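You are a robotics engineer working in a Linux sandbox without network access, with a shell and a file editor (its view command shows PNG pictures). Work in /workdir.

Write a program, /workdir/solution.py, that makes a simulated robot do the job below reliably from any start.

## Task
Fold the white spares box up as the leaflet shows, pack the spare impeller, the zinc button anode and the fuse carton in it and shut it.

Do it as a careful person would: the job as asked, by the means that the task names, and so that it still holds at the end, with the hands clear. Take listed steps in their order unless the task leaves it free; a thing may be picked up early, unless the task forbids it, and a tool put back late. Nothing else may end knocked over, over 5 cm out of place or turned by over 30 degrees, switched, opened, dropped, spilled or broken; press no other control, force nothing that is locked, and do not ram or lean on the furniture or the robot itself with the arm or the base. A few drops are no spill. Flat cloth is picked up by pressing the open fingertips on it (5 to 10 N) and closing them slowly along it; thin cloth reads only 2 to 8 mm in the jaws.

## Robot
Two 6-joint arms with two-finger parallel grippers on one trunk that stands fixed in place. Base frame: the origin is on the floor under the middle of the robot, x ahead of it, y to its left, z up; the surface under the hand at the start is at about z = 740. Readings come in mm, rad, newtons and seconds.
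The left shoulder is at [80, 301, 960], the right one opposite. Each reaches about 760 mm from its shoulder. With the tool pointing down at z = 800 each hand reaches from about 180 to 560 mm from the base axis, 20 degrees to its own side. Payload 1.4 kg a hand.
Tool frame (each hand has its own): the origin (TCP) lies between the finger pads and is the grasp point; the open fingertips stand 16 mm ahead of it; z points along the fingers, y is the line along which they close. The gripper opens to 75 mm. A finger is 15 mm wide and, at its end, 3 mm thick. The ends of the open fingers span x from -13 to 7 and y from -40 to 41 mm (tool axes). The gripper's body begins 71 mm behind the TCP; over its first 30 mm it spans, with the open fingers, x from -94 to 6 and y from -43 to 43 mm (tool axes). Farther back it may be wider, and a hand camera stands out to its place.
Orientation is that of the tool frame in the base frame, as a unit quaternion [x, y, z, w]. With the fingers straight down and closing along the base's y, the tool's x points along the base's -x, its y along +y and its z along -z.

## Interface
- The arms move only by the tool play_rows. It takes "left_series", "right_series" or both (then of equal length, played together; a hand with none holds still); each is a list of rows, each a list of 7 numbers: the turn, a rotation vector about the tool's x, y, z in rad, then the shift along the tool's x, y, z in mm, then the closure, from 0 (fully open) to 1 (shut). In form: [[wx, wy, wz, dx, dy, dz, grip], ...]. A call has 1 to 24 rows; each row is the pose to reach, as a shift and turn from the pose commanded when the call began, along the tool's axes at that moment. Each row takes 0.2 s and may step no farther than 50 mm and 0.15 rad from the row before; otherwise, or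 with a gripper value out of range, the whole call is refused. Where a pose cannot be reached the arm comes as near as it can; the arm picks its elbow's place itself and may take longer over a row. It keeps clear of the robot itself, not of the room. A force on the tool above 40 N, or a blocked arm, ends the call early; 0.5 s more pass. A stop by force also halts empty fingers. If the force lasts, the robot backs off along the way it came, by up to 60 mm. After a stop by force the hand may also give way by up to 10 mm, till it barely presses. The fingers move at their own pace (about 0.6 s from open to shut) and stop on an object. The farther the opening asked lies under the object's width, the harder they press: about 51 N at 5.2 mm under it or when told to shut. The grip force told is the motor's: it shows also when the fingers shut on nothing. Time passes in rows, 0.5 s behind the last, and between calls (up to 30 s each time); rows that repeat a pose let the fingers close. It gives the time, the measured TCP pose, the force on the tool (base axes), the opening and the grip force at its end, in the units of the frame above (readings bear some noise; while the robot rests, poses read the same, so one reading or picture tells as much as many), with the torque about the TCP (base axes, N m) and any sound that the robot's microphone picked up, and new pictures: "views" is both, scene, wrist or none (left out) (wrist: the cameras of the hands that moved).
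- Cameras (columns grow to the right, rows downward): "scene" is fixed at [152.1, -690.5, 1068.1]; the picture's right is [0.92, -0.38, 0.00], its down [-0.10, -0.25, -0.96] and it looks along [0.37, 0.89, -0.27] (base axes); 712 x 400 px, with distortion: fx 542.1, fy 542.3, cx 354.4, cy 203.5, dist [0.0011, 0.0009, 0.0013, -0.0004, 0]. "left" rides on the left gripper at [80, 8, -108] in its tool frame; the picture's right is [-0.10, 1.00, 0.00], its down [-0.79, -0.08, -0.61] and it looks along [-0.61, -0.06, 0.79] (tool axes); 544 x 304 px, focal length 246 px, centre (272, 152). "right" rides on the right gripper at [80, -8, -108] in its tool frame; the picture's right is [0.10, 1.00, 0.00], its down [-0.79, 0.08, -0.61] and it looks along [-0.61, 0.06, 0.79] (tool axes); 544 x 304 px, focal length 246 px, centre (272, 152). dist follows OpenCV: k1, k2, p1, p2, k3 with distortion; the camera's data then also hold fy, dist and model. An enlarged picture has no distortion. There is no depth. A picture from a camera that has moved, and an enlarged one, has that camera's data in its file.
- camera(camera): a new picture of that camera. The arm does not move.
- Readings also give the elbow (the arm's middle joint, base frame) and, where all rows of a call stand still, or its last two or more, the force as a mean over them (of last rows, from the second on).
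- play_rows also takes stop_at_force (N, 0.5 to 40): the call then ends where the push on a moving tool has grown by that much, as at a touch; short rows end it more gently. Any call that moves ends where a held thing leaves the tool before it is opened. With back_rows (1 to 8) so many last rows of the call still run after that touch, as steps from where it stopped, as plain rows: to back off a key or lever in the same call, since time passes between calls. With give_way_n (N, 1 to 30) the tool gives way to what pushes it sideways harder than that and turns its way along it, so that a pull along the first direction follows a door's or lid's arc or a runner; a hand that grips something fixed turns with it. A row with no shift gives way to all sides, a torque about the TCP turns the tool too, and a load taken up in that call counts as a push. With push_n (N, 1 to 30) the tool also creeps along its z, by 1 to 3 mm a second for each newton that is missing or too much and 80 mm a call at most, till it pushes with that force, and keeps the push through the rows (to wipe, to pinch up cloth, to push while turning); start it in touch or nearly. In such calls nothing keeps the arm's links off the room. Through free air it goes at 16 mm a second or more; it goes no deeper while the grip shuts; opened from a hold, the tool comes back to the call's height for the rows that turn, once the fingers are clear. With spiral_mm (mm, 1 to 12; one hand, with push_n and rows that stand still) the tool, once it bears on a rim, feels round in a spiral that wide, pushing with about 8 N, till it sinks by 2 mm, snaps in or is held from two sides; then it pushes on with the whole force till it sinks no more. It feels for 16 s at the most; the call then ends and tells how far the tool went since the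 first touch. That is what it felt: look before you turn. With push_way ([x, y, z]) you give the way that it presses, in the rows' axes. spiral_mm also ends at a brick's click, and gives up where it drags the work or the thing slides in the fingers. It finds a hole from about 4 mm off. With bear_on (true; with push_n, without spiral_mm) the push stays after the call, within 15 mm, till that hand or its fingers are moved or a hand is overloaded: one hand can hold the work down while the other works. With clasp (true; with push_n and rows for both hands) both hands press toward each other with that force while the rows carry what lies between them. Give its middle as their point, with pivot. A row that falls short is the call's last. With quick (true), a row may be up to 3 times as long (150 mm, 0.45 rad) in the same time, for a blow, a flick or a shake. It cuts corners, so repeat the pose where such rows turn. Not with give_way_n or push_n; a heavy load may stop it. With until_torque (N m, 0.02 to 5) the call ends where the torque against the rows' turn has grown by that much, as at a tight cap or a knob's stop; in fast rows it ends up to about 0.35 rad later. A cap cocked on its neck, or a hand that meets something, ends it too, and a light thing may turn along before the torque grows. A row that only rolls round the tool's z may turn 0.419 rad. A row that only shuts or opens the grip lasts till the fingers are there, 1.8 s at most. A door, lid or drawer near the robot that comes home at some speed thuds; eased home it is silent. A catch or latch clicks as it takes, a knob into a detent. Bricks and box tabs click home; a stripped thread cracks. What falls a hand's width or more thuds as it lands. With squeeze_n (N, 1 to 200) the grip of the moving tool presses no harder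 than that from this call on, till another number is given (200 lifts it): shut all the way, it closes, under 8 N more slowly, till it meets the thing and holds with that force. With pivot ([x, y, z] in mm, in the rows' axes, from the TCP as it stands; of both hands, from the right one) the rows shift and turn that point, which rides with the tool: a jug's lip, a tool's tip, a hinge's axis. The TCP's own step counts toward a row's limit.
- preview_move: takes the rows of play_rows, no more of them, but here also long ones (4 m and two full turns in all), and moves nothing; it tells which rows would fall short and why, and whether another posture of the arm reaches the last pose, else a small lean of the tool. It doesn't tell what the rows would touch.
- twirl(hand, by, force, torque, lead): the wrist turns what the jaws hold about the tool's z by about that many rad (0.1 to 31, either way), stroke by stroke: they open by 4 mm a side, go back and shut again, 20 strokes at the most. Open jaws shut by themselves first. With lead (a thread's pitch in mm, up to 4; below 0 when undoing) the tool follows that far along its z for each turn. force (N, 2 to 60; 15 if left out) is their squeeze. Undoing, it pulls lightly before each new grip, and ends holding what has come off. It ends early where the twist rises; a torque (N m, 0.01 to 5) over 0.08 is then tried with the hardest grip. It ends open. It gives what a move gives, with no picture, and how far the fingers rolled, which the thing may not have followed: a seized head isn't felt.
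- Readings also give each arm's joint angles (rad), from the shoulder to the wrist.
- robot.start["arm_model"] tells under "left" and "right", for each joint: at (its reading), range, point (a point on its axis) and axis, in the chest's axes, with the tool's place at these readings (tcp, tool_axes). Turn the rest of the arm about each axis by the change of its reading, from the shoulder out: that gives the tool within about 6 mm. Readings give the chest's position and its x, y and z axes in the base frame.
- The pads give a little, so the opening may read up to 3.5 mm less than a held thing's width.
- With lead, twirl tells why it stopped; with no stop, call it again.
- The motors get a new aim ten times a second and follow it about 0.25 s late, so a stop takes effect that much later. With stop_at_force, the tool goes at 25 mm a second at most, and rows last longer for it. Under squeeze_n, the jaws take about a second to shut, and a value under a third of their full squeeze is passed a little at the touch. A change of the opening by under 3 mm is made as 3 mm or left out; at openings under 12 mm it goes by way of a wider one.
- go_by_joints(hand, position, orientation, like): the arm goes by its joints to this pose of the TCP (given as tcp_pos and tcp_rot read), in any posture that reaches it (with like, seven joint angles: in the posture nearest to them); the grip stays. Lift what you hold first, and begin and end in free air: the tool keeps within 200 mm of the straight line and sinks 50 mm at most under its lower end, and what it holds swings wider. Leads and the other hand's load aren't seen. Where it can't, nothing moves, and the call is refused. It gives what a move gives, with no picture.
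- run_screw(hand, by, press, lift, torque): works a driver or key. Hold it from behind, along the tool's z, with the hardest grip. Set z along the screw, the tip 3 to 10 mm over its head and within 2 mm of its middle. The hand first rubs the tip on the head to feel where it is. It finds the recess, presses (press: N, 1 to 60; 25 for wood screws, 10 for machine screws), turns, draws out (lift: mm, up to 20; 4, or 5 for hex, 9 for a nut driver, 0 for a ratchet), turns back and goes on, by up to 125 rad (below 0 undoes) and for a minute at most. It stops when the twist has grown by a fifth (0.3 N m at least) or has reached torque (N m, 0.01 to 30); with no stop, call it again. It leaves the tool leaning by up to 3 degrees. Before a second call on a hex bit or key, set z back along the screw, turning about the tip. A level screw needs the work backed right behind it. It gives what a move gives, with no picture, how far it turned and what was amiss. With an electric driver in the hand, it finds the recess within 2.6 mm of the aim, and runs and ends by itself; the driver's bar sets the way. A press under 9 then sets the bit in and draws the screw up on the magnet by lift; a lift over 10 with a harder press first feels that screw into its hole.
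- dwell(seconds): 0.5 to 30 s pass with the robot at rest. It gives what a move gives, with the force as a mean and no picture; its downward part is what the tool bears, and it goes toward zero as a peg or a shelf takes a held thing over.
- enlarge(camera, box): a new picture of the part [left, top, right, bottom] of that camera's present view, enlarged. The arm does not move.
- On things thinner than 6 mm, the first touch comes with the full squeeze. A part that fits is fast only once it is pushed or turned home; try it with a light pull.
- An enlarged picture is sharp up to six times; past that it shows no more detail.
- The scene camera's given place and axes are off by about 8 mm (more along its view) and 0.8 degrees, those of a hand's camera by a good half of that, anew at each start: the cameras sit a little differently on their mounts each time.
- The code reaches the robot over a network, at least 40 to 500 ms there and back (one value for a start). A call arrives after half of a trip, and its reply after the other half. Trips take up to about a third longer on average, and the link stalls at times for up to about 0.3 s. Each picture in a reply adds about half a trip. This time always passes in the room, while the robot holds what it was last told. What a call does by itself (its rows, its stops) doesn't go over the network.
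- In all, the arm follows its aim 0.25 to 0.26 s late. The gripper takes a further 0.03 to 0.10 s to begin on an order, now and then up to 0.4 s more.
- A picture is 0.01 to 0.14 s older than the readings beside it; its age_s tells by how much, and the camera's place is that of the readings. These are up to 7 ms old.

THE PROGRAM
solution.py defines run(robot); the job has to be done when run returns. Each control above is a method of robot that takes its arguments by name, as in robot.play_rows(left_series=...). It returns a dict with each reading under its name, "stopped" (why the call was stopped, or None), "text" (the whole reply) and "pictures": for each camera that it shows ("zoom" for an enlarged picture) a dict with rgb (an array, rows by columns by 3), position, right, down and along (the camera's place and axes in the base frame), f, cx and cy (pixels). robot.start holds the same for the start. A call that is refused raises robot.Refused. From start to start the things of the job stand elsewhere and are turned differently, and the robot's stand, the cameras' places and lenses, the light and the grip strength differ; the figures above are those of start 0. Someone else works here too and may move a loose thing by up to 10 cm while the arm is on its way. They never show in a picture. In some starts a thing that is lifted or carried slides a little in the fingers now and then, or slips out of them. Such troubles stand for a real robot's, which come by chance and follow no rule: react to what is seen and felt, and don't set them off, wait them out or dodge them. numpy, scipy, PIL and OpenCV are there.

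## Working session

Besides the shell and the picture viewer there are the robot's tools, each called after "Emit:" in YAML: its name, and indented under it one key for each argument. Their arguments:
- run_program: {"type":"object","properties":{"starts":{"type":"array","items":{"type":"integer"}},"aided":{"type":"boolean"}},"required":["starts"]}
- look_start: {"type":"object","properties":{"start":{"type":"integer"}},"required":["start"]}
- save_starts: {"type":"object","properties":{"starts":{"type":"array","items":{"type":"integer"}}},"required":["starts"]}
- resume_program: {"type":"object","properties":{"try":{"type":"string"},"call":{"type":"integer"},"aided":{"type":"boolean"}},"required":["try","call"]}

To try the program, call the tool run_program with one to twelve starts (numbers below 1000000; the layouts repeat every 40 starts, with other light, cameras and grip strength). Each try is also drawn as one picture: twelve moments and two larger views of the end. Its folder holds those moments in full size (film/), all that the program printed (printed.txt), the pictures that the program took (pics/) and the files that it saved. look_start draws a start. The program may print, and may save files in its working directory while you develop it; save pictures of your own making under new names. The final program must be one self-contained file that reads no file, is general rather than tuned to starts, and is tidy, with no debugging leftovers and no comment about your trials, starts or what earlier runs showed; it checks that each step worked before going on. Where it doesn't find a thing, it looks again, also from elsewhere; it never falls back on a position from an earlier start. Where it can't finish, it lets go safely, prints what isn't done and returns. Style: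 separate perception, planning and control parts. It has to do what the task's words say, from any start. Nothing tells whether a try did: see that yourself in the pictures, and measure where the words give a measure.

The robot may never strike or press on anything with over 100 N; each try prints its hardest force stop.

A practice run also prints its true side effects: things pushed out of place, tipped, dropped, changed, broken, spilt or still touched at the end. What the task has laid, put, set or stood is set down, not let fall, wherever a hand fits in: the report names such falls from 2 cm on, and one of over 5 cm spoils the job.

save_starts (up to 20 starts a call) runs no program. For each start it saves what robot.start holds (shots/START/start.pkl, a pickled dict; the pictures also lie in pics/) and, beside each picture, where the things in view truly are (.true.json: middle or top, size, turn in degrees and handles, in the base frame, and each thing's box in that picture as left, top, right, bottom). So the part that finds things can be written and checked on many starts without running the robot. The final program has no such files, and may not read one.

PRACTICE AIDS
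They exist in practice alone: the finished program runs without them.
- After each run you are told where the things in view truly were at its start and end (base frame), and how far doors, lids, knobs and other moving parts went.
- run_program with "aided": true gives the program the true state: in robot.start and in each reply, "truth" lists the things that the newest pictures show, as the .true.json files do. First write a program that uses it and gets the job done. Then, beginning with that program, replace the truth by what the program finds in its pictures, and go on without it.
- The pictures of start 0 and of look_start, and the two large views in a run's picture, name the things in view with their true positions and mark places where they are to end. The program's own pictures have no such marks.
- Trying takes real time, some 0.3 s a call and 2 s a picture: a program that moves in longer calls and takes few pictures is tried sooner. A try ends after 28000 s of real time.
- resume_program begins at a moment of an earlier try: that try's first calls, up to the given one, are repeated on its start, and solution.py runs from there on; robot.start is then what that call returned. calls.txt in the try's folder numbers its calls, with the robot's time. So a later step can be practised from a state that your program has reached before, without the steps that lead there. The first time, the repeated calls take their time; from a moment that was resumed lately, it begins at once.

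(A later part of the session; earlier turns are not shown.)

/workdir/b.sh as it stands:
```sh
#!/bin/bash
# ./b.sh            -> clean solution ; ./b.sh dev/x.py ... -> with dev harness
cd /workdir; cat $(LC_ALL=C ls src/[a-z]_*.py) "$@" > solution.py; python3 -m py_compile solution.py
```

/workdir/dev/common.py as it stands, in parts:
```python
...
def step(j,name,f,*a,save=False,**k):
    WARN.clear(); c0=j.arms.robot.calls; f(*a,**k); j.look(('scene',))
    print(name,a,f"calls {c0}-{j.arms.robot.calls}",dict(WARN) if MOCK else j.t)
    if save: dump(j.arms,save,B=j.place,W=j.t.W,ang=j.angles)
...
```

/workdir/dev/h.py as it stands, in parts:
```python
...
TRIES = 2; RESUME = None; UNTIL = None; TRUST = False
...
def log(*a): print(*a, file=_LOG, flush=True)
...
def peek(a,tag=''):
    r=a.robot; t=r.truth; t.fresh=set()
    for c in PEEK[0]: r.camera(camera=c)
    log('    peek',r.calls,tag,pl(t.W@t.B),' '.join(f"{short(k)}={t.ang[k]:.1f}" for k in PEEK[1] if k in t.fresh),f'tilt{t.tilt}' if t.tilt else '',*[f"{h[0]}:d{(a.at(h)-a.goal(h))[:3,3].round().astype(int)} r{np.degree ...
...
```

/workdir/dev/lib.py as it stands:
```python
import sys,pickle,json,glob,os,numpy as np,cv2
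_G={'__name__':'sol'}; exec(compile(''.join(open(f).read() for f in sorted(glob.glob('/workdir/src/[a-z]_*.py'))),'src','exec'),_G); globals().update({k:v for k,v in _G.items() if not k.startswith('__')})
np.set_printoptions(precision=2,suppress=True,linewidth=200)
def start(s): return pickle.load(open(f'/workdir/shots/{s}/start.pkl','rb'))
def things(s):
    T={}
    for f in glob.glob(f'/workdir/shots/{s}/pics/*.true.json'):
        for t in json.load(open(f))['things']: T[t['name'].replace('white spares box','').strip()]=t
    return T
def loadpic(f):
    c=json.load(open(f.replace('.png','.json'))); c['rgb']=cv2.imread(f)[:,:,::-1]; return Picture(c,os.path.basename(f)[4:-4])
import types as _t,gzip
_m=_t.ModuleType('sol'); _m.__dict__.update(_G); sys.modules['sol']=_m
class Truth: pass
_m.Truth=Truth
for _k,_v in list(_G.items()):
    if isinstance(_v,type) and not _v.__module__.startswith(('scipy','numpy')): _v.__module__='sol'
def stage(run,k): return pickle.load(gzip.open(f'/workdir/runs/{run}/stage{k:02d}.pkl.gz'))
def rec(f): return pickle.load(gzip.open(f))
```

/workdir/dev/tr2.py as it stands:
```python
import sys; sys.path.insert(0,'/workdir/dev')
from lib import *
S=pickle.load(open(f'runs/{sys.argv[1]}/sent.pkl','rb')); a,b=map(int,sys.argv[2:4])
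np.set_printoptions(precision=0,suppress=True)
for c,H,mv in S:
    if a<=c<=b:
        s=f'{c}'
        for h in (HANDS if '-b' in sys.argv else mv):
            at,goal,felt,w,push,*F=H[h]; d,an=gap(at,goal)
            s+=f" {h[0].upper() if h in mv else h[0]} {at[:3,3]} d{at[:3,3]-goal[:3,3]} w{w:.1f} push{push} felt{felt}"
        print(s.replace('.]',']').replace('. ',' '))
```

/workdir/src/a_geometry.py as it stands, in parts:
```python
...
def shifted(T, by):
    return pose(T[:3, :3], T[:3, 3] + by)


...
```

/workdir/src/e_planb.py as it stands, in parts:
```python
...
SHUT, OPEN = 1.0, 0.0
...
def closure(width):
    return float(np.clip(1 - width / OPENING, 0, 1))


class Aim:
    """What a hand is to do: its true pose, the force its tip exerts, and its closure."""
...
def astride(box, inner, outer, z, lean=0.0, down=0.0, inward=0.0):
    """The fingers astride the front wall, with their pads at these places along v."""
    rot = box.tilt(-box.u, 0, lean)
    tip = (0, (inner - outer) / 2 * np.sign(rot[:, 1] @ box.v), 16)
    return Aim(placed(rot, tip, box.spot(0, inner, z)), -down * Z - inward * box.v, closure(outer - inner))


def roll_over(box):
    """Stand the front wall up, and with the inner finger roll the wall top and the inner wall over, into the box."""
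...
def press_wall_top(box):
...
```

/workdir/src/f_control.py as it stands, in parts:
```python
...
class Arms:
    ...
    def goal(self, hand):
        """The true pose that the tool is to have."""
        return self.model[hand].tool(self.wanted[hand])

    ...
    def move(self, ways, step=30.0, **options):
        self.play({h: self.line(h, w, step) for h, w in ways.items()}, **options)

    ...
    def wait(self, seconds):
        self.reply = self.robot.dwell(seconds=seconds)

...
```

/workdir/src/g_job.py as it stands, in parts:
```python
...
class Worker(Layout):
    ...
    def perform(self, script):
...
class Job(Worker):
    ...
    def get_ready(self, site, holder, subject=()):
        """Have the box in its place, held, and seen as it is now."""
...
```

```bash
cd /workdir && for s in 81 87 88 108 89 96 97 101 102 116 109 83; do echo "== $s"; awk '/^STAGE 11/{p=1} /^STAGE 12/{p=0} p' runs/073_start$s/log.txt | cut -c1-170 | grep -v "hold reads\|STAGE\|saved" | head -24; done
```

```text
== 81
  script roll_over 291-300 w28.3
  script squeeze_wall 300-303 w26.2
  script squeeze_wall 303-306 w26.2
   TEXT 307 stopped in row 12 (right hand): the force on the tool passed its limit at 40 N 
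  script push_inner_wall 306-310 w20.6
  look 316 l2 (401,61,175.7) mis 0.79 d0.6  [6s] err(0.7,0.4,-0.3) 
   TEXT 322 heard: click, click
  script press_wall_top 316-324 w0.0
== 87
  script roll_over 288-296 w28.1
  script squeeze_wall 296-299 w26.3
  script squeeze_wall 299-302 w26.3
  script push_inner_wall 302-304 w20.5
   TEXT 305 heard: click, click
  look 307 l1 (367,80,175.4) mis 1.30 d0.8  [5s] err(-1.5,0.1,0.4) 
  script press_wall_top 307-313 w0.0
== 88
  script roll_over 294-303 w27.3
  script squeeze_wall 303-306 w26.4
  script squeeze_wall 306-309 w26.4
   TEXT 310 stopped in row 11 (left hand): the force on the tool passed its limit at 40 N 
   TEXT 312 heard: click, click
  script push_inner_wall 309-313 w20.7
  look 319 r2 (417,-60,10.4) mis 1.17 d0.6  [11s] err(0.3,2.9,-0.1) 
  script press_wall_top 319-325 w0.0
== 108
   TEXT 333 stopped in row 10 (left hand): the held thing left the tool; the commanded pose is now the measured one
   TEXT 334 stopped in row 8 (right hand): the arm was blocked; the commanded pose is now the measured one
   TEXT 335 stopped in row 6 (right hand): the arm was blocked; the commanded pose is now the measured one
   TEXT 337 stopped in row 1 (left hand): the held thing left the tool; the commanded pose is now the measured one
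  script roll_over 327-340 w28.4
  script squeeze_wall 340-343 w26.3
   TEXT 345 heard: click, click
  script push_inner_wall 343-345 w20.9
  look 352 l2 (379,117,175.6) mis 1.00 d0.6  [9s] err(0.2,1.2,-0.1) fE-:85/90
  script press_wall_top 352-360 w0.0
== 89
   TEXT 287 stopped in row 10 (right hand): the held thing left the tool; the commanded pose is now the measured one
  script roll_over 279-290 w27.4
  script squeeze_wall 290-293 w26.3
  script squeeze_wall 293-296 w26.3
  script push_inner_wall 296-298 w20.4
  look 304 r2 (397,-4,11.3) mis 0.87 d0.6  [7s] err(0.3,1.6,0.2) bE+:90/86
   TEXT 308 heard: click, click
  script press_wall_top 304-310 w0.0
== 96
   TEXT 322 stopped in row 4 (right hand): the held thing left the tool; the commanded pose is now the measured one
   TEXT 324 stopped in row 3 (right hand): the held thing left the tool; the commanded pose is now the measured one
  script roll_over 315-326 w29.4
  script squeeze_wall 326-327 w16.9
  PRINT A try failed, as the right jaws read 16.9 mm where they should hold card
  look 345 l4 (404,-18,7.0) mis 1.05 d1.1 f=53 top=62 in=38 [31s] err(-0.5,-2.5,0.2) f:53/52 top:62/58 in:38/43 fE+:82/86 fE-:83/87
  script hold_floor 345-353 w0.0
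  look 357 r2 (403,-16,6.7) mis 0.83 d0.7 f=53 [6s] err(-0.7,-0.6,-0.1) f:53/52 top:62/58 in:37/43 fE+:82/86 fE-:83/87
  script roll_over 357-366 w28.6
  script squeeze_wall 366-369 w26.5
  script push_inner_wall 369-371 w20.5
  look 376 r2 (405,-27,7.1) mis 0.86 d0.6  [8s] err(0.3,0.4,0.1) fE+:80/90 fE-:86/90
   TEXT 381 heard: click, click
  script press_wall_top 376-383 w0.0
== 97
  script roll_over 281-290 w27.9
  script squeeze_wall 290-293 w26.5
  script squeeze_wall 293-296 w26.5
   TEXT 297 stopped in row 12 (left hand): the force on the tool passed its limit at 40 N 
   TEXT 300 heard: click, click
  script push_inner_wall 296-300 w20.7
  look 306 r2 (408,-61,9.8) mis 0.77 d0.6  [7s] err(0.7,-0.1,-0.1) 
  script press_wall_top 306-314 w0.0
== 101
   TEXT 381 stopped in row 9 (right hand): the held thing left the tool; the commanded pose is now the measured one
  script roll_over 373-384 w26.8
  script squeeze_wall 384-387 w26.5
  script squeeze_wall 387-390 w26.4
   TEXT 391 stopped in row 11 (left hand): the force on the tool passed its limit at 40 N 
   TEXT 393 heard: click, click
  script push_inner_wall 390-394 w20.7
  look 404 r4 (432,-40,5.6) mis 1.40 d0.4  [31s] err(-0.5,3.0,0.2) 
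  script press_wall_top 404-411 w0.0
== 102
   TEXT 366 stopped in row 12 (right hand): the held thing left the tool; the commanded pose is now the measured one
  script roll_over 357-368 w27.7
  script squeeze_wall 368-371 w26.6
  script squeeze_wall 371-374 w26.2
  script push_inner_wall 374-376 w20.5
  look 382 r2 (412,-27,7.5) mis 0.83 d0.6  [8s] err(0.4,0.0,-0.1) fE+:84/90 bE+:90/86
   TEXT 386 heard: click, click
  script press_wall_top 382-388 w0.0
== 116
  script roll_over 296-304 w29.0
  script squeeze_wall 304-307 w26.4
  script squeeze_wall 307-310 w26.4
   TEXT 311 stopped in row 10 (left hand): the force on the tool passed its limit at 40 N 
  script push_inner_wall 310-314 w20.7
  look 320 r2 (404,-31,10.4) mis 0.91 d0.6  [7s] err(0.2,2.3,0.3) fE-:85/90
   TEXT 326 heard: click, click
  script press_wall_top 320-328 w0.0
== 109
  script roll_over 390-399 w28.9
  script squeeze_wall 399-400 w15.5
  PRINT A try failed, as the right jaws read 15.5 mm where they should hold card
  look 415 l4 (378,14,10.7) mis 1.40 d0.9 f=54 top=69 in=42 [33s] err(0.2,-2.4,0.0) f:54/52 top:69/57 in:42/55 bE+:96/87 bE-:96/87
  script hold_floor 415-420 w0.0
  look 426 r2 (377,19,10.7) mis 1.33 d0.6 f=50 [10s] err(0.1,2.8,0.0) f:50/52 top:68/57 in:43/55 bE+:97/87 bE-:98/87
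  script roll_over 426-435 w38.5
  script squeeze_wall 435-438 w26.3
   TEXT 439 stopped in row 10 (left hand): the force on the tool passed its limit at 40 N 
  script push_inner_wall 438-442 w20.4
   TEXT 443 stopped in row 6 (right hand): the held thing left the tool; the commanded pose is now the measured one
  look 455 r4 (385,-26,12.0) mis 2.10 d0.4  [32s] err(0.3,-16.0,1.2) f:85/52 top:81/34 in:101/69 s+:90/87 bE-:96/86 tilt1
  script press_wall_top 455-461 w0.0
  PRINT A try failed, as the inner wall's tabs do not click home
  look 482 l4 (382,-10,11.1) mis 1.46 d0.9 f=47 top=57 in=49 [38s] err(1.5,-1.9,0.0) f:47/48 top:57/34 in:49/69 fE+:83/87 bE+:91/86 bE-:100/86
  script drag 482-487 w0.0
  script drag 487-496 w0.0
  script drag 496-497 w0.0
  look 501 r1 (375,12,7.3) mis 1.38 d0.8  [4s] err(2.5,-0.9,-0.7) f:41/48 top:60/34 in:49/69 fE+:82/86 bE-:92/86
  script hold_floor 501-508 w0.0
  look 514 r3 (372,19,7.8) mis 1.42 d0.5 f=44 [16s] err(-0.0,5.6,-0.1) f:44/48 top:56/34 in:48/69 fE+:82/86 bE-:90/86
  script roll_over 514-523 w49.6
  script squeeze_wall 523-524 w49.2
  PRINT A try failed, as the right jaws read 49.2 mm where they should hold card
== 83
  script roll_over 266-273 w28.6
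  script squeeze_wall 273-276 w26.4
  script squeeze_wall 276-279 w26.2
   TEXT 280 stopped in row 11 (left hand): the force on the tool passed its limit at 40 N 
  script push_inner_wall 279-283 w20.6
  look 289 r2 (422,-55,11.0) mis 0.88 d0.6  [8s] err(1.6,0.8,0.1) top:80/70 in:99/108
  script press_wall_top 289-294 w0.0
  PRINT A try failed, as the inner wall's tabs do not click home
  look 312 l4 (417,-52,11.0) mis 0.78 d1.2 f=89 top=55 in=90 [17s] err(-0.0,-0.6,-0.2) f:89/90 top:55/70 in:90/106 fE-:84/90
  PRINT FAILED lock the inner wall 312 Trouble('the hands cannot get at the card to slide it')
                                                                                                             ~~~~~~~~~~~^^^^^^^^^^^^^^
  File "solution.py", line 2442, in persist
    return action(again)
  File "solution.py", line 2483, in lock_wall
    self.get_ready(step.site, step.holder, ["front"])
    ~~~~~~~~~~~~~~^^^^^^^^^^^^^^^^^^^^^^^^^^^^^^^^^^^
  File "solution.py", line 2452, in get_ready
    self.bring(site)
    ~~~~~~~~~~^^^^^^
  File "solution.py", line 2410, in bring
    scripts, reached = drag(self, self.models, site.place)
                       ~~~~^^^^^^^^^^^^^^^^^^^^^^^^^^^^^^^
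  File "solution.py", line 1828, in drag
    raise Trouble("the hands cannot get at the card to slide it")
```

```bash
cd /workdir && cat > dev/r.py <<'EOF'
RESUME=[('073_start83',10),('073_start96',10),('073_start109',10)]; TRIES=1; UNTIL=11
def _lock(j,step,again):
    a,h=j.arms,j.front_hand
    j.get_ready(step.site, step.holder, ["front"])
    j.perform(roll_over(j))
    PEEK[:]=[['scene'],['front','top','inner','front ear+','front ear-'],[h]]
    peek(a,'rolled')
    def T(z,lean=0): return astride(j,66,78,z,lean).T
    for n in range(2):
        a.move({h:[Aim(T(9),-2*Z)]*2+[Aim(T(9),grip=SHUT)]*6},squeeze_n=200); a.wait(3); peek(a,'waited')
        a.move({h:[Aim(T(9),grip=closure(26))]*4})
    for down in (20,24,27):
        log('down',down); a.move({h:[T(15)]*2+[Aim(T(15),grip=SHUT)]*8},squeeze_n=12)
        a.move({h:[Aim(T(10),-0.5*down*Z)]+[Aim(T(7),-down*Z)]*4},4); log('   reads',a.reply[h+'_wrist_force'])
        a.move({h:[Aim(T(9))]+[Aim(T(9),grip=closure(26))]*4})
        if a.clicks>1: break
    a.move({h: [shifted(a.goal(h), 65 * Z)]}, 12)
    j.perform(press_wall_top(j))
Job.lock_wall=_lock
EOF
./b.sh dev/h.py dev/r.py
```

```text
(no output)
```

Emit:
resume_program:
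  try: "073_start96"
  call: 315
  aided: true

```text
start 96: the program ran to its end; ended at 918 s after 49 calls; force stops 0; side effects: spares box is still touched; picture: runs/075_start96/film.png
truly, at the start (base frame, mm): white spares box middle [413.0, 152.0, 741.0], turned -32.0 degrees; spare impeller middle [325.0, 523.0, 751.0], turned -25.0 degrees; white spares box inside top [414.0, 153.0, 743.0], turned -32.0 degrees; zinc button anode middle [309.0, 388.0, 750.0], turned -6.0 degrees; fuse carton middle [310.0, -167.0, 750.0], turned -163.0 degrees; white spares box left back ear middle [364.0, 304.0, 741.0], turned to 0.0 degrees (shut 90.0, open 0.0); white spares box left lid wing middle [428.0, 384.0, 741.0], turned to 0.0 degrees (shut 90.0, open 0.0); white spares box left side middle [309.0, 218.0, 741.0], turned to 0.0 degrees (shut 90.0, open 0.0); white spares box back wall middle [468.0, 239.0, 741.0], turned to -0.0 degrees (shut 90.0, open 0.0); white spares box left front ear middle [254.0, 131.0, 741.0], turned to -0.0 degrees (shut 90.0, open 0.0); white spares box lid middle [521.0, 321.0, 741.0], turned to 0.0 degrees (shut 90.0, open 0.0); white spares box lid flap middle [571.0, 400.0, 741.0], turned to 0.0 degrees (shut 90.0, open 0.0); white spares box inner wall middle [325.0, 14.0, 741.0], turned to -0.0 degrees (shut 90.0, open 0.0); white spares box front wall middle [357.0, 64.0, 741.0], turned to -0.0 degrees (shut 90.0, open 0.0); white spares box right front ear middle [461.0, -1.0, 741.0], turned to -0.0 degrees (shut 90.0, open 0.0); white spares box wall top middle [341.0, 39.0, 741.0], turned to -0.0 degrees (shut 90.0, open 0.0)
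truly, at the end (base frame, mm): white spares box middle [409.0, -18.0, 741.0], turned 6.0 degrees; spare impeller middle [325.0, 523.0, 751.0], turned -25.0 degrees; white spares box inside top [409.0, -17.0, 743.0], turned 6.0 degrees; zinc button anode middle [467.0, 517.0, 750.0], turned 2.0 degrees; fuse carton middle [361.0, -376.0, 750.0], turned 164.0 degrees; white spares box back wall middle [399.0, 84.0, 741.0], turned to 0.2 degrees (shut 90.0, open 0.0); white spares box wall top middle [417.0, -92.0, 795.0], turned to 89.1 degrees (shut 90.0, open 0.0); white spares box right back ear middle [469.0, 63.0, 768.0], turned to 86.4 degrees (shut 90.0, open 0.0); white spares box left back ear middle [334.0, 49.0, 768.0], turned to 87.0 degrees (shut 90.0, open 0.0); white spares box inner wall middle [416.0, -88.0, 769.0], turned to 90.1 degrees (shut 90.0, open 0.0); white spares box front wall middle [417.0, -95.0, 768.0], turned to 89.5 degrees (shut 90.0, open 0.0); white spares box left front ear middle [350.0, -98.0, 768.0], turned to 89.6 degrees (shut 90.0, open 0.0); white spares box right front ear middle [484.0, -84.0, 768.0], turned to 89.6 degrees (shut 90.0, open 0.0); white spares box right side middle [506.0, -8.0, 768.0], turned to 89.2 degrees (shut 90.0, open 0.0); white spares box left side middle [313.0, -28.0, 768.0], turned to 89.2 degrees (shut 90.0, open 0.0); white spares box lid middle [388.0, 182.0, 742.0], turned to -0.2 degrees (shut 90.0, open 0.0)
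truly, parts that move: white spares box left back ear turns from 90 (shut) to 0 (open) degrees: 0 at the start, -27.4 to 146 on the way, 87 at the end; white spares box left lid wing turns from 90 (shut) to 0 (open) degrees: 0 at the start, 0 to 0.2 on the way, 0.1 at the end; white spares box left side turns from 90 (shut) to 0 (open) degrees: 0 at the start, 0 to 146.1 on the way, 89.2 at the end; white spares box back wall turns from 90 (shut) to 0 (open) degrees: -0 at the start, -1.1 to 1.9 on the way, 0.2 at the end; white spares box left front ear turns from 90 (shut) to 0 (open) degrees: -0 at the start, -27.9 to 145.6 on the way, 89.6 at the end; white spares box lid turns from 90 (shut) to 0 (open) degrees: 0 at the start, -0.2 to 0.1 on the way, -0.2 at the end; white spares box lid flap turns from 90 (shut) to 0 (open) degrees: 0 at the start, 0 to 0.3 on the way, 0.3 at the end; white spares box inner wall turns from 90 (shut) to 0 (open) degrees: -0 at the start, -0 to 105.3 on the way, 90.1 at the end
```

Emit:
resume_program:
  try: "073_start109"
  call: 390
  aided: true

```text
start 109: the program ran to its end; ended at 1127 s after 46 calls; force stops 0; side effects: spares box is still touched; picture: runs/076_start109/film.png
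truly, at the start (base frame, mm): white spares box middle [294.0, -216.0, 741.0], turned -55.0 degrees; spare impeller middle [310.0, 36.0, 751.0], turned -51.0 degrees; white spares box inside top [295.0, -215.0, 743.0], turned -55.0 degrees; zinc button anode middle [572.0, -14.0, 750.0], turned -95.0 degrees; white spares box left back ear middle [307.0, -56.0, 741.0], turned to 0.0 degrees (shut 90.0, open 0.0); white spares box left side middle [223.0, -115.0, 741.0], turned to 0.0 degrees (shut 90.0, open 0.0); white spares box right front ear middle [281.0, -376.0, 741.0], turned to -0.0 degrees (shut 90.0, open 0.0); white spares box left lid wing middle [396.0, -6.0, 741.0], turned to 0.0 degrees (shut 90.0, open 0.0); white spares box back wall middle [378.0, -156.0, 741.0], turned to -0.0 degrees (shut 90.0, open 0.0); white spares box right side middle [365.0, -317.0, 741.0], turned to 0.0 degrees (shut 90.0, open 0.0); white spares box wall top middle [185.0, -293.0, 741.0], turned to -0.0 degrees (shut 90.0, open 0.0); white spares box front wall middle [210.0, -275.0, 741.0], turned to -0.0 degrees (shut 90.0, open 0.0); white spares box inner wall middle [161.0, -310.0, 741.0], turned to -0.0 degrees (shut 90.0, open 0.0); white spares box left front ear middle [139.0, -174.0, 741.0], turned to -0.0 degrees (shut 90.0, open 0.0); white spares box lid middle [458.0, -100.0, 741.0], turned to 0.0 degrees (shut 90.0, open 0.0); white spares box right back ear middle [449.0, -257.0, 741.0], turned to 0.0 degrees (shut 90.0, open 0.0)
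truly, at the end (base frame, mm): white spares box middle [383.0, 17.0, 741.0], turned 11.0 degrees; spare impeller middle [399.0, -435.0, 751.0], turned -130.0 degrees; white spares box inside top [383.0, 18.0, 743.0], turned 11.0 degrees; zinc button anode middle [289.0, -543.0, 750.0], turned 163.0 degrees; white spares box back wall middle [363.0, 118.0, 742.0], turned to 0.3 degrees (shut 90.0, open 0.0); white spares box wall top middle [397.0, -55.0, 795.0], turned to 89.5 degrees (shut 90.0, open 0.0); white spares box right back ear middle [435.0, 103.0, 768.0], turned to 87.2 degrees (shut 90.0, open 0.0); white spares box left back ear middle [302.0, 78.0, 768.0], turned to 86.7 degrees (shut 90.0, open 0.0); white spares box inner wall middle [396.0, -52.0, 768.0], turned to 89.7 degrees (shut 90.0, open 0.0); white spares box front wall middle [397.0, -59.0, 768.0], turned to 89.5 degrees (shut 90.0, open 0.0); white spares box right front ear middle [463.0, -43.0, 768.0], turned to 89.6 degrees (shut 90.0, open 0.0); white spares box left front ear middle [330.0, -68.0, 768.0], turned to 89.6 degrees (shut 90.0, open 0.0); white spares box right side middle [478.0, 35.0, 768.0], turned to 89.2 degrees (shut 90.0, open 0.0); white spares box left side middle [288.0, -2.0, 768.0], turned to 89.2 degrees (shut 90.0, open 0.0); white spares box lid middle [345.0, 214.0, 742.0], turned to -0.3 degrees (shut 90.0, open 0.0); white spares box right lid wing middle [455.0, 239.0, 742.0], turned to 0.4 degrees (shut 90.0, open 0.0)
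truly, parts that move: white spares box left back ear turns from 90 (shut) to 0 (open) degrees: 0 at the start, -29.7 to 145.5 on the way, 86.7 at the end; white spares box left side turns from 90 (shut) to 0 (open) degrees: 0 at the start, 0 to 147.3 on the way, 89.2 at the end; white spares box right front ear turns from 90 (shut) to 0 (open) degrees: -0 at the start, -25 to 145.1 on the way, 89.6 at the end; white spares box left lid wing turns from 90 (shut) to 0 (open) degrees: 0 at the start, 0 to 1 on the way, 0.6 at the end; white spares box back wall turns from 90 (shut) to 0 (open) degrees: -0 at the start, -0.8 to 2.2 on the way, 0.3 at the end; white spares box right side turns from 90 (shut) to 0 (open) degrees: 0 at the start, 0 to 144.8 on the way, 89.2 at the end; white spares box wall top turns from 90 (shut) to 0 (open) degrees: -0 at the start, -0 to 98.3 on the way, 89.5 at the end; white spares box front wall turns from 90 (shut) to 0 (open) degrees: -0 at the start, -0.1 to 90.5 on the way, 89.5 at the end
```

```bash
cd /workdir && cat runs/075_start96/log.txt runs/076_start109/log.txt | cut -c1-160 | sed 's/fE+=.* fE-=[0-9.]*//'
```

```text
resumed /workdir/runs/073_start96/stage10.pkl.gz
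  sites tray (400,-20,6.0)=24 | lid (358,-0,6.0)=24 | wing- (456,-160,0.0)=24 | wing+ (456,-160,12.0)=24 | flap (442,-140,-6.0)=24 | shut (400,-120,-6.0)=24
STAGE 11 lock the inner wall call 315 clock 827 13:06:32
   TEXT 323 stopped in row 4 (right hand): the held thing left the tool; the commanded pose is now the measured one
   TEXT 325 stopped in row 3 (right hand): the held thing left the tool; the commanded pose is now the measured one
   TEXT 327 stopped in row 5 (right hand): the held thing left the tool; the commanded pose is now the measured one
   TEXT 329 stopped in row 1 (right hand): the held thing left the tool; the commanded pose is now the measured one
  script roll_over 315-331 w29.1
    peek 332 rolled (405,-18,6.2) f=90.2 top=97.4 in=53.5   r:d[-1  1  7] r[0 0 0] f[ 0  0 -2] w29.1 g2
    peek 334  (405,-18,6.2) f=89.8 top=75.0 in=105.3   r:d[-1 -1  5] r[0 0 0] f[ 0  0 -1] w8.6 g51
    peek 336 waited (405,-18,6.2) f=89.8 top=75.1 in=105.2   r:d[ 0 -1  5] r[0 0 0] f[ 0  0 -1] w8.6 g51
    peek 338  (405,-18,6.2) f=89.6 top=78.4 in=100.7   r:d[2 0 3] r[ 0 -1  0] f[0 0 0] w25.5 g0
    peek 340  (405,-18,6.2) f=89.7 top=79.7 in=100.8   r:d[ 2  0 -1] r[ 0 -1  0] f[ 0 -1  2] w8.6 g52
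    peek 342 waited (405,-18,6.2) f=89.7 top=79.7 in=100.8   r:d[ 2  0 -1] r[ 0 -1  0] f[ 0 -1  2] w8.6 g50
    peek 344  (405,-18,6.2) f=89.5 top=80.0 in=99.1   r:d[ 1 -1 -2] r[ 0 -1  0] f[ 0 -1  2] w26.5 g0
down 20
   TEXT 345 heard: click, click
    peek 346  (405,-18,6.1) f=89.6 top=80.4 in=99.9   r:d[2 0 0] r[ 0 -1  0] f[0 0 3] w9.1 g11
    peek 348  (405,-18,6.1) f=89.6 top=84.5 in=96.0   r:d[ 2 -2 -8] r[ 0 -1  0] f[ -1   0 -18] w9.1 g11
   reads [-1.1, -0.4, 18.8]
    peek 350  (405,-18,6.1) f=89.5 top=84.0 in=95.2   r:d[ 0 -2 -4] r[0 0 0] f[0 0 3] w26.3 g0
    peek 352  (405,-18,6.1) f=89.5 top=84.0 in=95.2   r:d[ 1 -2 -3] r[ 0 -1  0] f[ 0 -1  4] w26.3 g0
    peek 359  (405,-18,6.1) f=89.5 top=84.0 in=95.2   r:d[-3 -2  0] r[0 0 0] f[ 0  0 -1] w0.0 g3
    peek 361  (405,-18,6.2) f=89.6 top=88.8 in=90.5   r:d[-7 -2 -5] r[-1  0  1] f[  0   0 -26] w0.0 g4
    peek 364  (405,-18,6.3) f=89.5 top=89.1 in=90.1   r:d[-1 -3  1] r[0 0 1] f[0 1 2] w0.0 g4
  script press_wall_top 352-364 w0.0
  saved 11 364
resumed /workdir/runs/073_start109/stage10.pkl.gz
  sites tray (372,14,6.8)=18 | lid (404,52,6.0)=24 | wing- (474,-76,6.0)=22 | wing+ (456,-100,12.0)=24 | flap (456,-100,0.0)=24 | shut (414,-80,0.0)=24
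STAGE 11 lock the inner wall call 390 clock 1038 13:14:47
   TEXT 398 stopped in row 4 (right hand): the held thing left the tool; the commanded pose is now the measured one
   TEXT 400 stopped in row 3 (right hand): the held thing left the tool; the commanded pose is now the measured one
   TEXT 402 stopped in row 5 (right hand): the held thing left the tool; the commanded pose is now the measured one
  script roll_over 390-404 w27.8
    peek 405 rolled (377,17,10.7) f=90.4 top=97.9 in=54.1   r:d[-1  1  8] r[0 0 0] f[ 0  1 -4] w27.8 g2
    peek 407  (377,17,10.7) f=89.8 top=73.4 in=106.8   r:d[0 0 9] r[-1  0  0] f[ 1  0 -4] w8.5 g54
    peek 409 waited (377,17,10.7) f=89.8 top=73.6 in=106.6   r:d[0 0 9] r[-1  0  0] f[ 1  0 -4] w8.5 g53
    peek 411  (377,17,10.7) f=89.6 top=77.5 in=101.6   r:d[2 1 7] r[-1  0  0] f[ 0  0 -3] w25.5 g0
    peek 413  (376,17,10.7) f=89.7 top=78.7 in=101.8   r:d[ 0 -1  0] r[0 0 0] f[0 0 0] w8.5 g54
    peek 415 waited (376,17,10.7) f=89.7 top=78.8 in=101.7   r:d[ 0 -1 -1] r[0 0 0] f[0 0 1] w8.5 g53
    peek 417  (376,17,10.7) f=89.6 top=79.1 in=99.9   r:d[0 0 0] r[0 0 0] f[0 0 1] w26.6 g0
down 20
    peek 419  (376,17,10.7) f=89.7 top=79.7 in=100.6   r:d[2 0 2] r[0 0 0] f[0 0 0] w9.2 g12
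   TEXT 420 heard: click, click
    peek 421  (376,17,10.7) f=89.6 top=83.4 in=97.1   r:d[ 1 -1 -4] r[0 0 0] f[  0   0 -21] w9.2 g12
   reads [-0.2, 0.0, 17.6]
    peek 423  (376,17,10.7) f=89.5 top=82.9 in=96.3   r:d[-1 -1 -2] r[0 0 0] f[0 0 1] w26.3 g0
    peek 425  (376,17,10.7) f=89.5 top=82.9 in=96.3   r:d[ 0 -1  0] r[0 0 0] f[0 0 2] w26.3 g0
    peek 431  (376,17,10.7) f=89.5 top=82.9 in=96.3   r:d[1 0 3] r[0 0 0] f[ 1  0 -3] w0.0 g8
    peek 433  (376,17,10.7) f=89.6 top=88.9 in=90.3   r:d[-4  0 -5] r[-1  0  0] f[  0   0 -26] w0.0 g9
    peek 436  (376,17,10.7) f=89.5 top=89.5 in=89.7   r:d[2 0 3] r[0 0 0] f[0 0 0] w0.0 g8
  script press_wall_top 425-436 w0.0
  saved 11 436
```

```bash
cd /workdir && ls runs/073_start96 | head -30 | tr '\n' ' '; echo; sed -n '320,330p' runs/073_start96/calls.txt | cut -c1-250; python3 dev/tr2.py 073_start96 320 330 2>&1 | cut -c1-200;  python3 dev/tr2.py 073_start109 394 402 2>&1 | cut -c1-200; python3 dev/tr2.py 073_start83 268 280 2>&1 | cut -c1-200
```

```text
calls.txt film film.png log.txt look0088.pkl.gz look0109.pkl.gz look0129.pkl.gz look0169.pkl.gz look0187.pkl.gz look0204.pkl.gz look0213.pkl.gz look0224.pkl.gz look0234.pkl.gz look0242.pkl.gz look0253.pkl.gz look0264.pkl.gz look0273.pkl.gz look0284.pkl.gz look0295.pkl.gz look0304.pkl.gz look0315.pkl.gz look0345.pkl.gz look0357.pkl.gz look0376.pkl.gz look0393.pkl.gz look0406.pkl.gz look0411.pkl.gz look0421.pkl.gz look0426.pkl.gz look0438.pkl.gz 
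320 847.8 s play_rows
321 850.5 s play_rows
322 852.1 s play_rows
323 854.3 s play_rows
324 855.8 s play_rows
325 858.0 s play_rows
326 859.6 s play_rows
327 861.9 s play_rows
328 864.5 s play_rows
329 868.5 s play_rows
330 873.2 s play_rows
320 R [410 -78 798] d[ -1   0 -10] w53.8 push[ 0  0 -7] felt[-0 -1 -5]
321 R [411 -77 783] d[-1  1 -4] w42.9 push[ 0  0 -6] felt[-0 -1 -5]
322 R [410 -77 783] d[-1  2  6] w39.3 push[ 0  0 -4] felt[ 0 -0 -7]
323 L [394  51 754] d[-5  7 -5] w0.0 push[  0   0 -22] felt[ -1   0 -20]
324 R [409 -77 780] d[-2  2 11] w36.9 push[ 0  0 -2] felt[ 0 -0 -6]
325 L [394  51 754] d[-5  7 -5] w0.0 push[  0   0 -22] felt[ -1   0 -19]
326 R [412 -82 776] d[ 0  1 10] w29.4 push[0 0 0] felt[ 1  0 -4]
327 R [412 -87 773] d[-0  3  8] w16.9 push[0 0 0] felt[ 1 -1 -3]
328 R [412 -89 816] d[-0 -0 -2] w38.7 push[0 0 0] felt[ 0 -0  3]
329 L [386  84 788] d[-6  5 -1] w0.0 push[0 0 0] felt[-0 -0  3]
330 R [ 216 -495 1030] d[-2  2 -3] w38.7 push[0 0 0] felt[-1  0  4]
394 R [ 421 -211  868] d[1 0 1] w59.9 push[0 0 0] felt[ 0  0 -0]
395 R [ 419 -200  845] d[1 0 1] w59.9 push[0 0 0] felt[-0  1 -2]
396 R [398 -86 845] d[2 1 1] w59.6 push[-0  2  0] felt[-0  2  1]
397 R [389 -42 798] d[  1  -1 -10] w54.0 push[ 0  0 -7] felt[-0 -0 -5]
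398 R [391 -42 783] d[ 2 -1 -3] w42.9 push[ 0  0 -6] felt[-0 -0 -6]
399 R [392 -46 778] d[ 2  1 12] w28.9 push[0 0 0] felt[ 0  1 -4]
400 R [392 -51 777] d[ 2  2 12] w15.5 push[0 0 0] felt[ 1 -0 -5]
401 R [394 -54 824] d[ 2 -1  2] w37.7 push[0 0 0] felt[-0  0  1]
402 L [358 109 794] d[ 3 -1  4] w0.0 push[0 0 0] felt[-1  1  1]
268 R [ 459 -256  867] d[ 0  0 -1] w60.1 push[0 0 0] felt[-0 -0  1]
269 R [ 456 -245  843] d[-1  1 -2] w60.1 push[0 0 0] felt[-0  0 -1]
270 R [ 433 -132  840] d[-2  1 -3] w60.1 push[-0  2  0] felt[-0  1  1]
271 R [425 -91 799] d[-1 -3 -9] w54.1 push[ 0  0 -7] felt[-1  0 -5]
272 R [426 -89 782] d[-1 -1 -4] w43.2 push[ 0  0 -6] felt[ 0 -0 -6]
273 R [426 -92 776] d[-2  0 10] w28.6 push[0 0 0] felt[ 1  0 -3]
274 R [ 428 -102  776] d[-1 -2 11] w8.4 push[0 0 0] felt[ 1  0 -4]
276 R [ 431 -100  772] d[ 2 -0  7] w26.4 push[0 0 0] felt[-0 -0 -1]
277 R [ 428 -102  765] d[-1 -2 -0] w8.2 push[0 0 0] felt[ 0 -0  2]
279 R [ 430 -101  766] d[ 1 -2  1] w26.2 push[0 0 0] felt[ 0 -0  0]
280 R [ 433 -129  766] d[  2 -18  -2] w32.2 push[  3 -16   0] felt[  2 -13   2]
```

```bash
cd /workdir && cat src/e_planc.py; grep -n -B6 -A8 "has been moved" runs/073_start102/log.txt | cut -c1-200
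```

```text
# ----- The order of the steps, and where the box has to lie for them ----------

# holder: the arguments of hold_floor, or None for a grip on the front wall; plan(box, earlier tries) gives a script.
Step = collections.namedtuple("Step", "what site holder plan ranges")


def procedure(box):
    """The leaflet's steps; each is done when the creases' angles are within these ranges."""
    front, lid, signs = box.front_hand, box.lid_hand, (box.far, -box.far)
    steps = [Step("raise the sides", "tray", (lid, 35, 35, 22), lambda box, again, s=s: raise_side(box, s, 4 + again),
                  {"side" + ends(s): (35, 120), "front ear" + ends(s): (-40, BENT_EAR)}) for s in signs]
    steps += [Step("raise the sides", "tray", (lid, 55, 41, 22), lambda box, again, s=s: press_side(box, s),
                   {"side" + ends(s): (81, 120)}) for s in signs]
    steps += [Step(f"fold the {end} ears in", "tray", (holder, 115, 35, 18),
                   lambda box, again, end=end, s=s: fold_ear(box, end, s, 34 + 8 * again), {f"{end} ear{ends(s)}": (70, 120)})
              for end, holder in (("front", lid), ("back", front)) for s in signs]
    steps += [Step("raise the front wall", "tray", (lid, 58, 41, 22), lambda box, again: raise_front(box, 7 + again), {"front": (25, 120)}),
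              Step("lock the inner wall", "tray", (lid, 58, 41, 22), lambda box, again: roll_over(box), {"top": (80, 100), "inner": (80, 100)}),
              Step("raise the back wall and the lid", "lid", None, lambda box, again: raise_lid(box), {"back": (24, 100)})]
    steps += [Step("fold the wings", "wing" + ends(s), None, lambda box, again, s=s: fold_wing(box, s), {"wing" + ends(s): (80, 120)})
              for s in signs[::-1]]
    return steps + [Step("fold the flap", "flap", None, lambda box, again: fold_flap(box), {"flap": (55, 120)})]


def holding(box, holder):
    return hold_front(box) if holder is None else hold_floor(box, *holder)


class Site:
    """Rates the places of the box for a group of scripts, by the room (mm) that the tightest pose leaves."""

    AMPLE = 24.0

    def __init__(self, box, models):
        self.box, self.models, self.poses, self.body = box, models, [], np.zeros((0, 3))

    def add(self, rehearsal, script):
        back = inverse(rehearsal.place)
        for hand, T, width in script.poses():
            if not self.poses or np.max(gap(back @ T, self.poses[-1][1])) > 8:
                self.poses.append((hand, back @ T, width))
        self.body = np.vstack([self.body, *box_hulls(np.eye(4), rehearsal.angles)])

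    def rate(self, place, to_beat=-np.inf):
        box = self.box
        floor = carry(place, [(*corner, 0) for corner in PANELS["floor"][3]])
        worst = min(self.AMPLE, 0.5 * (box.table.inset(floor).min() + 45), leaflet_distance(box.leaflet, carry(place, self.body)).min())
        for k, (hand, T, width) in enumerate(self.poses):
            if worst <= to_beat:
                self.poses.insert(0, self.poses.pop(max(k - 1, 0)))
                break
            room = box.clearances(hand, place @ T, width, {})
            worst = min(worst, 4 * (np.degrees(self.models[hand].joints_for(place @ T)[1]) - 1.5), room["beam"], room["leaflet"])
        return worst

    def choose(self, near):
        """Settle on the best place; of equally good ones, on the nearest to this one."""
        side, square = np.sign(near[0, 0]), 90 - 90 * np.sign(near[0, 0])
        grid = [on_table(x, -side * y, square + yaw) for x in range(330, 471, 14) for y in range(-80, 181, 20) for yaw in range(-24, 25, 6)]
        self.place, self.score = near, -np.inf

        def consider(places):
            for place in places:
                score = self.rate(place, self.score + 0.3)
                if score > self.score + 0.3:
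                    self.place, self.score = place, score

        consider(sorted(grid, key=lambda place: np.dot(gap(place, near), (1, 3))))
        for step in (8, 4, 4, 2):
            consider([on_table(*(np.r_[self.place[:2, 3], yaw_of(self.place)] + step * np.array(move) * (1, 1, 0.4)))
                      for move in itertools.product((0, -1, 1), repeat=3)])
        return self.place

    def will_do(self, place, earlier_tries):
        return self.rate(place) > min(self.score - 3, 6) - 1.5 * earlier_tries

    def footprint(self):
        """The points near the table that the box and the hands take up."""
        points = np.vstack([self.body, *(carry(T, np.vstack(hand_points(width))[::5]) for _, T, width in self.poses)])
        return carry(self.place, points[points[:, 2] < 40])


def plan_sites(box, models):
    """Rehearse the whole job and find a place for each group of steps."""
    rehearsal = copy.copy(box)
    rehearsal.angles, sites = dict(box.angles), collections.defaultdict(lambda: Site(box, models))

    def rehearse(site, script):
        sites[site].add(rehearsal, script)
        rehearsal.angles.update(script.result)

    for step in procedure(box):
        rehearse(step.site, holding(rehearsal, step.holder))
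        rehearse(step.site, step.plan(rehearsal, 0))
        if "inner" in step.ranges:
            rehearse(step.site, press_wall_top(rehearsal))
    for plan in (stop_in_front, crease_lid, straddle_lid, leave_stop, tuck_flap, onto_lid):
        rehearse("shut", plan(rehearsal))
    place = box.place
    for site in sites.values():
        place = site.choose(place)
    return dict(sites)


def pitched(azimuth, pitch):
    """A tool pointing down, with its camera toward the azimuth and its top leant that way."""
    return turn(Z, azimuth) @ turn(Y, pitch) @ axes(-Z, X)


def slack(box, model, T, width, other=None, touching=()):
    """The least room that a pose near the table leaves, beyond the margins."""
    room = np.degrees(model.joints_for(T)[1])
    if room < 2:
        return 4 * (room - 2) - 20
    panels = {name: (P, 0.0) for name, P in panel_poses(box.place, box.angles).items() if name not in touching}
    found = box.clearances(model.hand, T, width, panels, other)
    return min(4 * (room - 2), *(c + 8 * (name in panels or name == "spares") for name, c in found.items() if name != "table"))


def drag(box, models, target, force=12.0):
    """Scripts in which both hands press on flat card and slide it toward the target, and where it should get to."""
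    spots = {box.front_hand: (("front", 103), ("inner", 160), ("floor", 45)), box.lid_hand: (("lid", -205), ("back", -103), ("floor", -45))}
    flat = [name for name, P in panel_poses(box.place, box.angles).items() if P[2, 2] > 0.998]
    travel = np.linalg.norm(carry(target, BLANK_RIM[0]) - carry(box.place, BLANK_RIM[0]), axis=1).max()

    def press(hand, part, others):
        """The hand's poses along the way, if there are any."""
        options = itertools.product(range(3), (0, -55, 55), (0, 15, 28, 40), (0, 45, -45, 90, -90))
        for k, u, pitch, azimuth in sorted(options, key=lambda o: np.abs(o) @ (20, 0.2, 0.5, 0.1)):
            panel, v = spots[hand][k]
            point = carry(inverse(box.place), box.spot(u, v, CARD))
            points = np.array([carry(blend(box.place, target, s), point) for s in np.linspace(0, part, 4 + int(part * travel / 6))])
            rot = pitched(azimuth_of(arm_base(hand) - points.mean(0)) + azimuth, pitch)
            way = [placed(rot, (6 * (pitch > 0), 0, 16), p) for p in points]
            if panel in flat and box.table.inset(points).min() > 15 and all(
                    slack(box, models[hand], way[i], 0, others and (others[i], 0), flat) > 0 for i in (0, -1, len(way) // 2)):
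                return way
        return None

    for part in min(1.15, 230 / travel) * np.array([1, 0.6, 0.3]):
        first = press(box.front_hand, part, None)
        second = first and press(box.lid_hand, part, first)
        if second:
            scripts = Script(box.front_hand), Script(box.lid_hand), Script(box.lid_hand)
            for script, way in zip(scripts, (first, second)):
                script.reach(shifted(way[0], 12 * Z), SHUT, 15)
            for script, aims, step, insist in (
                    (scripts[1], lambda way: [way[0], Aim(way[0], -force * Z)], 5, None),
                    (scripts[1], lambda way: [Aim(B, force * (0.35 * unit(B[:3, 3] - A[:3, 3] + 1e-3 * Z) - Z)) for A, B in zip(way, way[1:])], 9, SIDEWAYS),
                    (scripts[2], lambda way: [Aim(way[-1], -force * Z)] * 2 + [way[-1], shifted(way[-1], 25 * Z)], 8, None)):
                script.move(aims(second), step, aims(first), insist=insist)
            return scripts, blend(box.place, target, 0.87 * part)
    raise Trouble("the hands cannot get at the card to slide it")


# ----- Carrying the spares ------------------------------------------------------

HOVER = 65.0
Transfer = collections.namedtuple("Transfer", "name hand take put origin place")


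def grasp_pose(at, azimuth, pitch):
    """The fingers on either side of a spare that stands at this point, just clear of what it stands on."""
    T = placed(pitched(azimuth, pitch), (-3, 0, 8), at + 12 * Z)
    return shifted(T, (at[2] + 4 - carry(T, FINGER)[:, 2].min()) * Z)


def before_taking(T):
    return backed(T, HOVER)


def before_putting(T):
    return shifted(T, HOVER * Z)


def plan_transfer(box, models, name, place, target, along=None, hands=HANDS):
    """The easiest way to carry a spare to a point, with the hand's camera along a given line if need be; or None."""
    found = []
    for hand, pitch in itertools.product(hands, (0, 10, 20, 30, 41)):
        def easiest(at, azimuths, width, above):
            rated = []
            for azimuth, cost in azimuths:
                T = grasp_pose(at, azimuth, pitch)
                room = min(slack(box, models[hand], A, width, touching=["floor"]) for A in (T, above(T)))
                if room > 0:
                    rated.append((cost - 3 * min(room, 6), azimuth))
            return min(rated, default=None)

        def any_way(at):
            return [(azimuth_of(arm_base(hand) - at) + a, 0.1 * abs(a)) for a in (0, 25, -25, 50, -50, 75, -75, 100, -100)]

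        def lined_up(yaw, skews):
            return [(yaw + flip + a, abs(a)) for flip in (0, 180) for a in skews]

        at = place[:3, 3]
        take = easiest(at, lined_up(yaw_of(place), (0, 12, -12, 24, -24)) if name == "carton" else any_way(at), OPENING, before_taking)
        put = take and easiest(target, any_way(target) if along is None else
                               lined_up(azimuth_of(along), [0] if name == "carton" else (0, 20, -20)), SPARES[name].width + 10, before_putting)
        if put:
            found.append((0.5 * pitch + take[0] + put[0], Transfer(name, hand, grasp_pose(at, take[1], pitch), grasp_pose(target, put[1], pitch),
                                                                   place, pose(turn(Z, put[1]), target))))
    return min(found, key=lambda f: f[0])[1] if found else None


def followed(transfer, place):
    """The transfer for a spare that lies a little off the place that it was planned for, or None if that is too far."""
    shift, twist = place[:3, 3] - transfer.origin[:3, 3], wrap(2 * (yaw_of(place) - yaw_of(transfer.origin))) / 2
    if np.linalg.norm(shift) > 15 or abs(twist) > 10:
        return None
    motion = shifted(about(transfer.origin[:3, 3], turn(Z, twist)), shift)
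    return transfer._replace(take=motion @ transfer.take, origin=motion @ transfer.origin)


def free_spots(box, bench, name, place, taken):
    """Bare points of the table, out of the way of the taken points and in easy reach, the handiest first."""
    radius, bare = SPARES[name].radius, (bench.share("table") > 0.5) | on_blank(carry(inverse(bench.blank), bench.points), 12)
    for other, at in {**box.spares, name: place}.items():
        bare |= spare_distance(other, at, bench.points.reshape(-1, 3)).reshape(bare.shape) < 25
    bare = cv2.blur(bare.astype(np.float32), (2 * int(radius / bench.CELL) + 3,) * 2) > 0.85
    points = bench.points[::4, ::4][bare[::4, ::4]]
    points = points[(box.table.inset(points) > radius + 10) & (leaflet_distance(box.leaflet, points) > radius + 25)]
    room = cdist(points[:, :2], taken[:, :2]).min(1) - radius - 25
    for at in box.spares.values():
        room = np.minimum(room, np.linalg.norm(points - at[:3, 3], axis=1) - radius - 85)
    reach = np.min([np.linalg.norm(points - arm_base(hand) * (1, 1, 0) - TABLE * Z, axis=1) for hand in HANDS], 0)
    cost = (np.maximum(np.abs(reach - 380) - 80, 0) + 0.2 * np.linalg.norm(points - place[:3, 3], axis=1)
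            - np.minimum(room, 40) - np.minimum(box.table.inset(points) - radius, 50))
    return points[room > 0][np.argsort(cost[room > 0])]
131-  look 495 l1 (414,-102,-5.9) mis 0.85 d0.8  [2s] err(-1.3,0.3,0.2) 
132-  saved 16 495
133-STAGE 17 pack the anode call 495 clock 1505 12:44:33
134-  spares 497 l anode(572,283,0.0) err[ 2.8 -1.9]
135-  spares 502 l anode(564,284,0.0) err[-4.7 -0.9]
136-  grasp anode 506 ('left', '(556,284,178.1)', 41, '->', '(450,-125,84.1)', 46.7)
137:  PRINT A try failed, as the box has been moved
138-  glance 517 mis 2.57 [0. 0.]
139-  look 522 l1 (416,-102,-6.1) mis 0.75 d0.8  [2s] err(0.6,0.0,-0.1) 
140-  spares 525 l anode(566,286,0.0) err[ 1.8 -1.8]
141-  spares 530 l anode(560,288,0.0) err[-4.2 -0.3]
142-  grasp anode 534 ('left', '(552,288,178.4)', 41, '->', '(452,-126,83.9)', 46.7)
143-  glance 540 mis 6.46 [52.4  4. ]
144-  look 544 l1 (414,-102,-5.9) mis 0.81 d0.8  [2s] err(-1.3,0.5,0.1) lid:9/5
145-  saved 17 544
```

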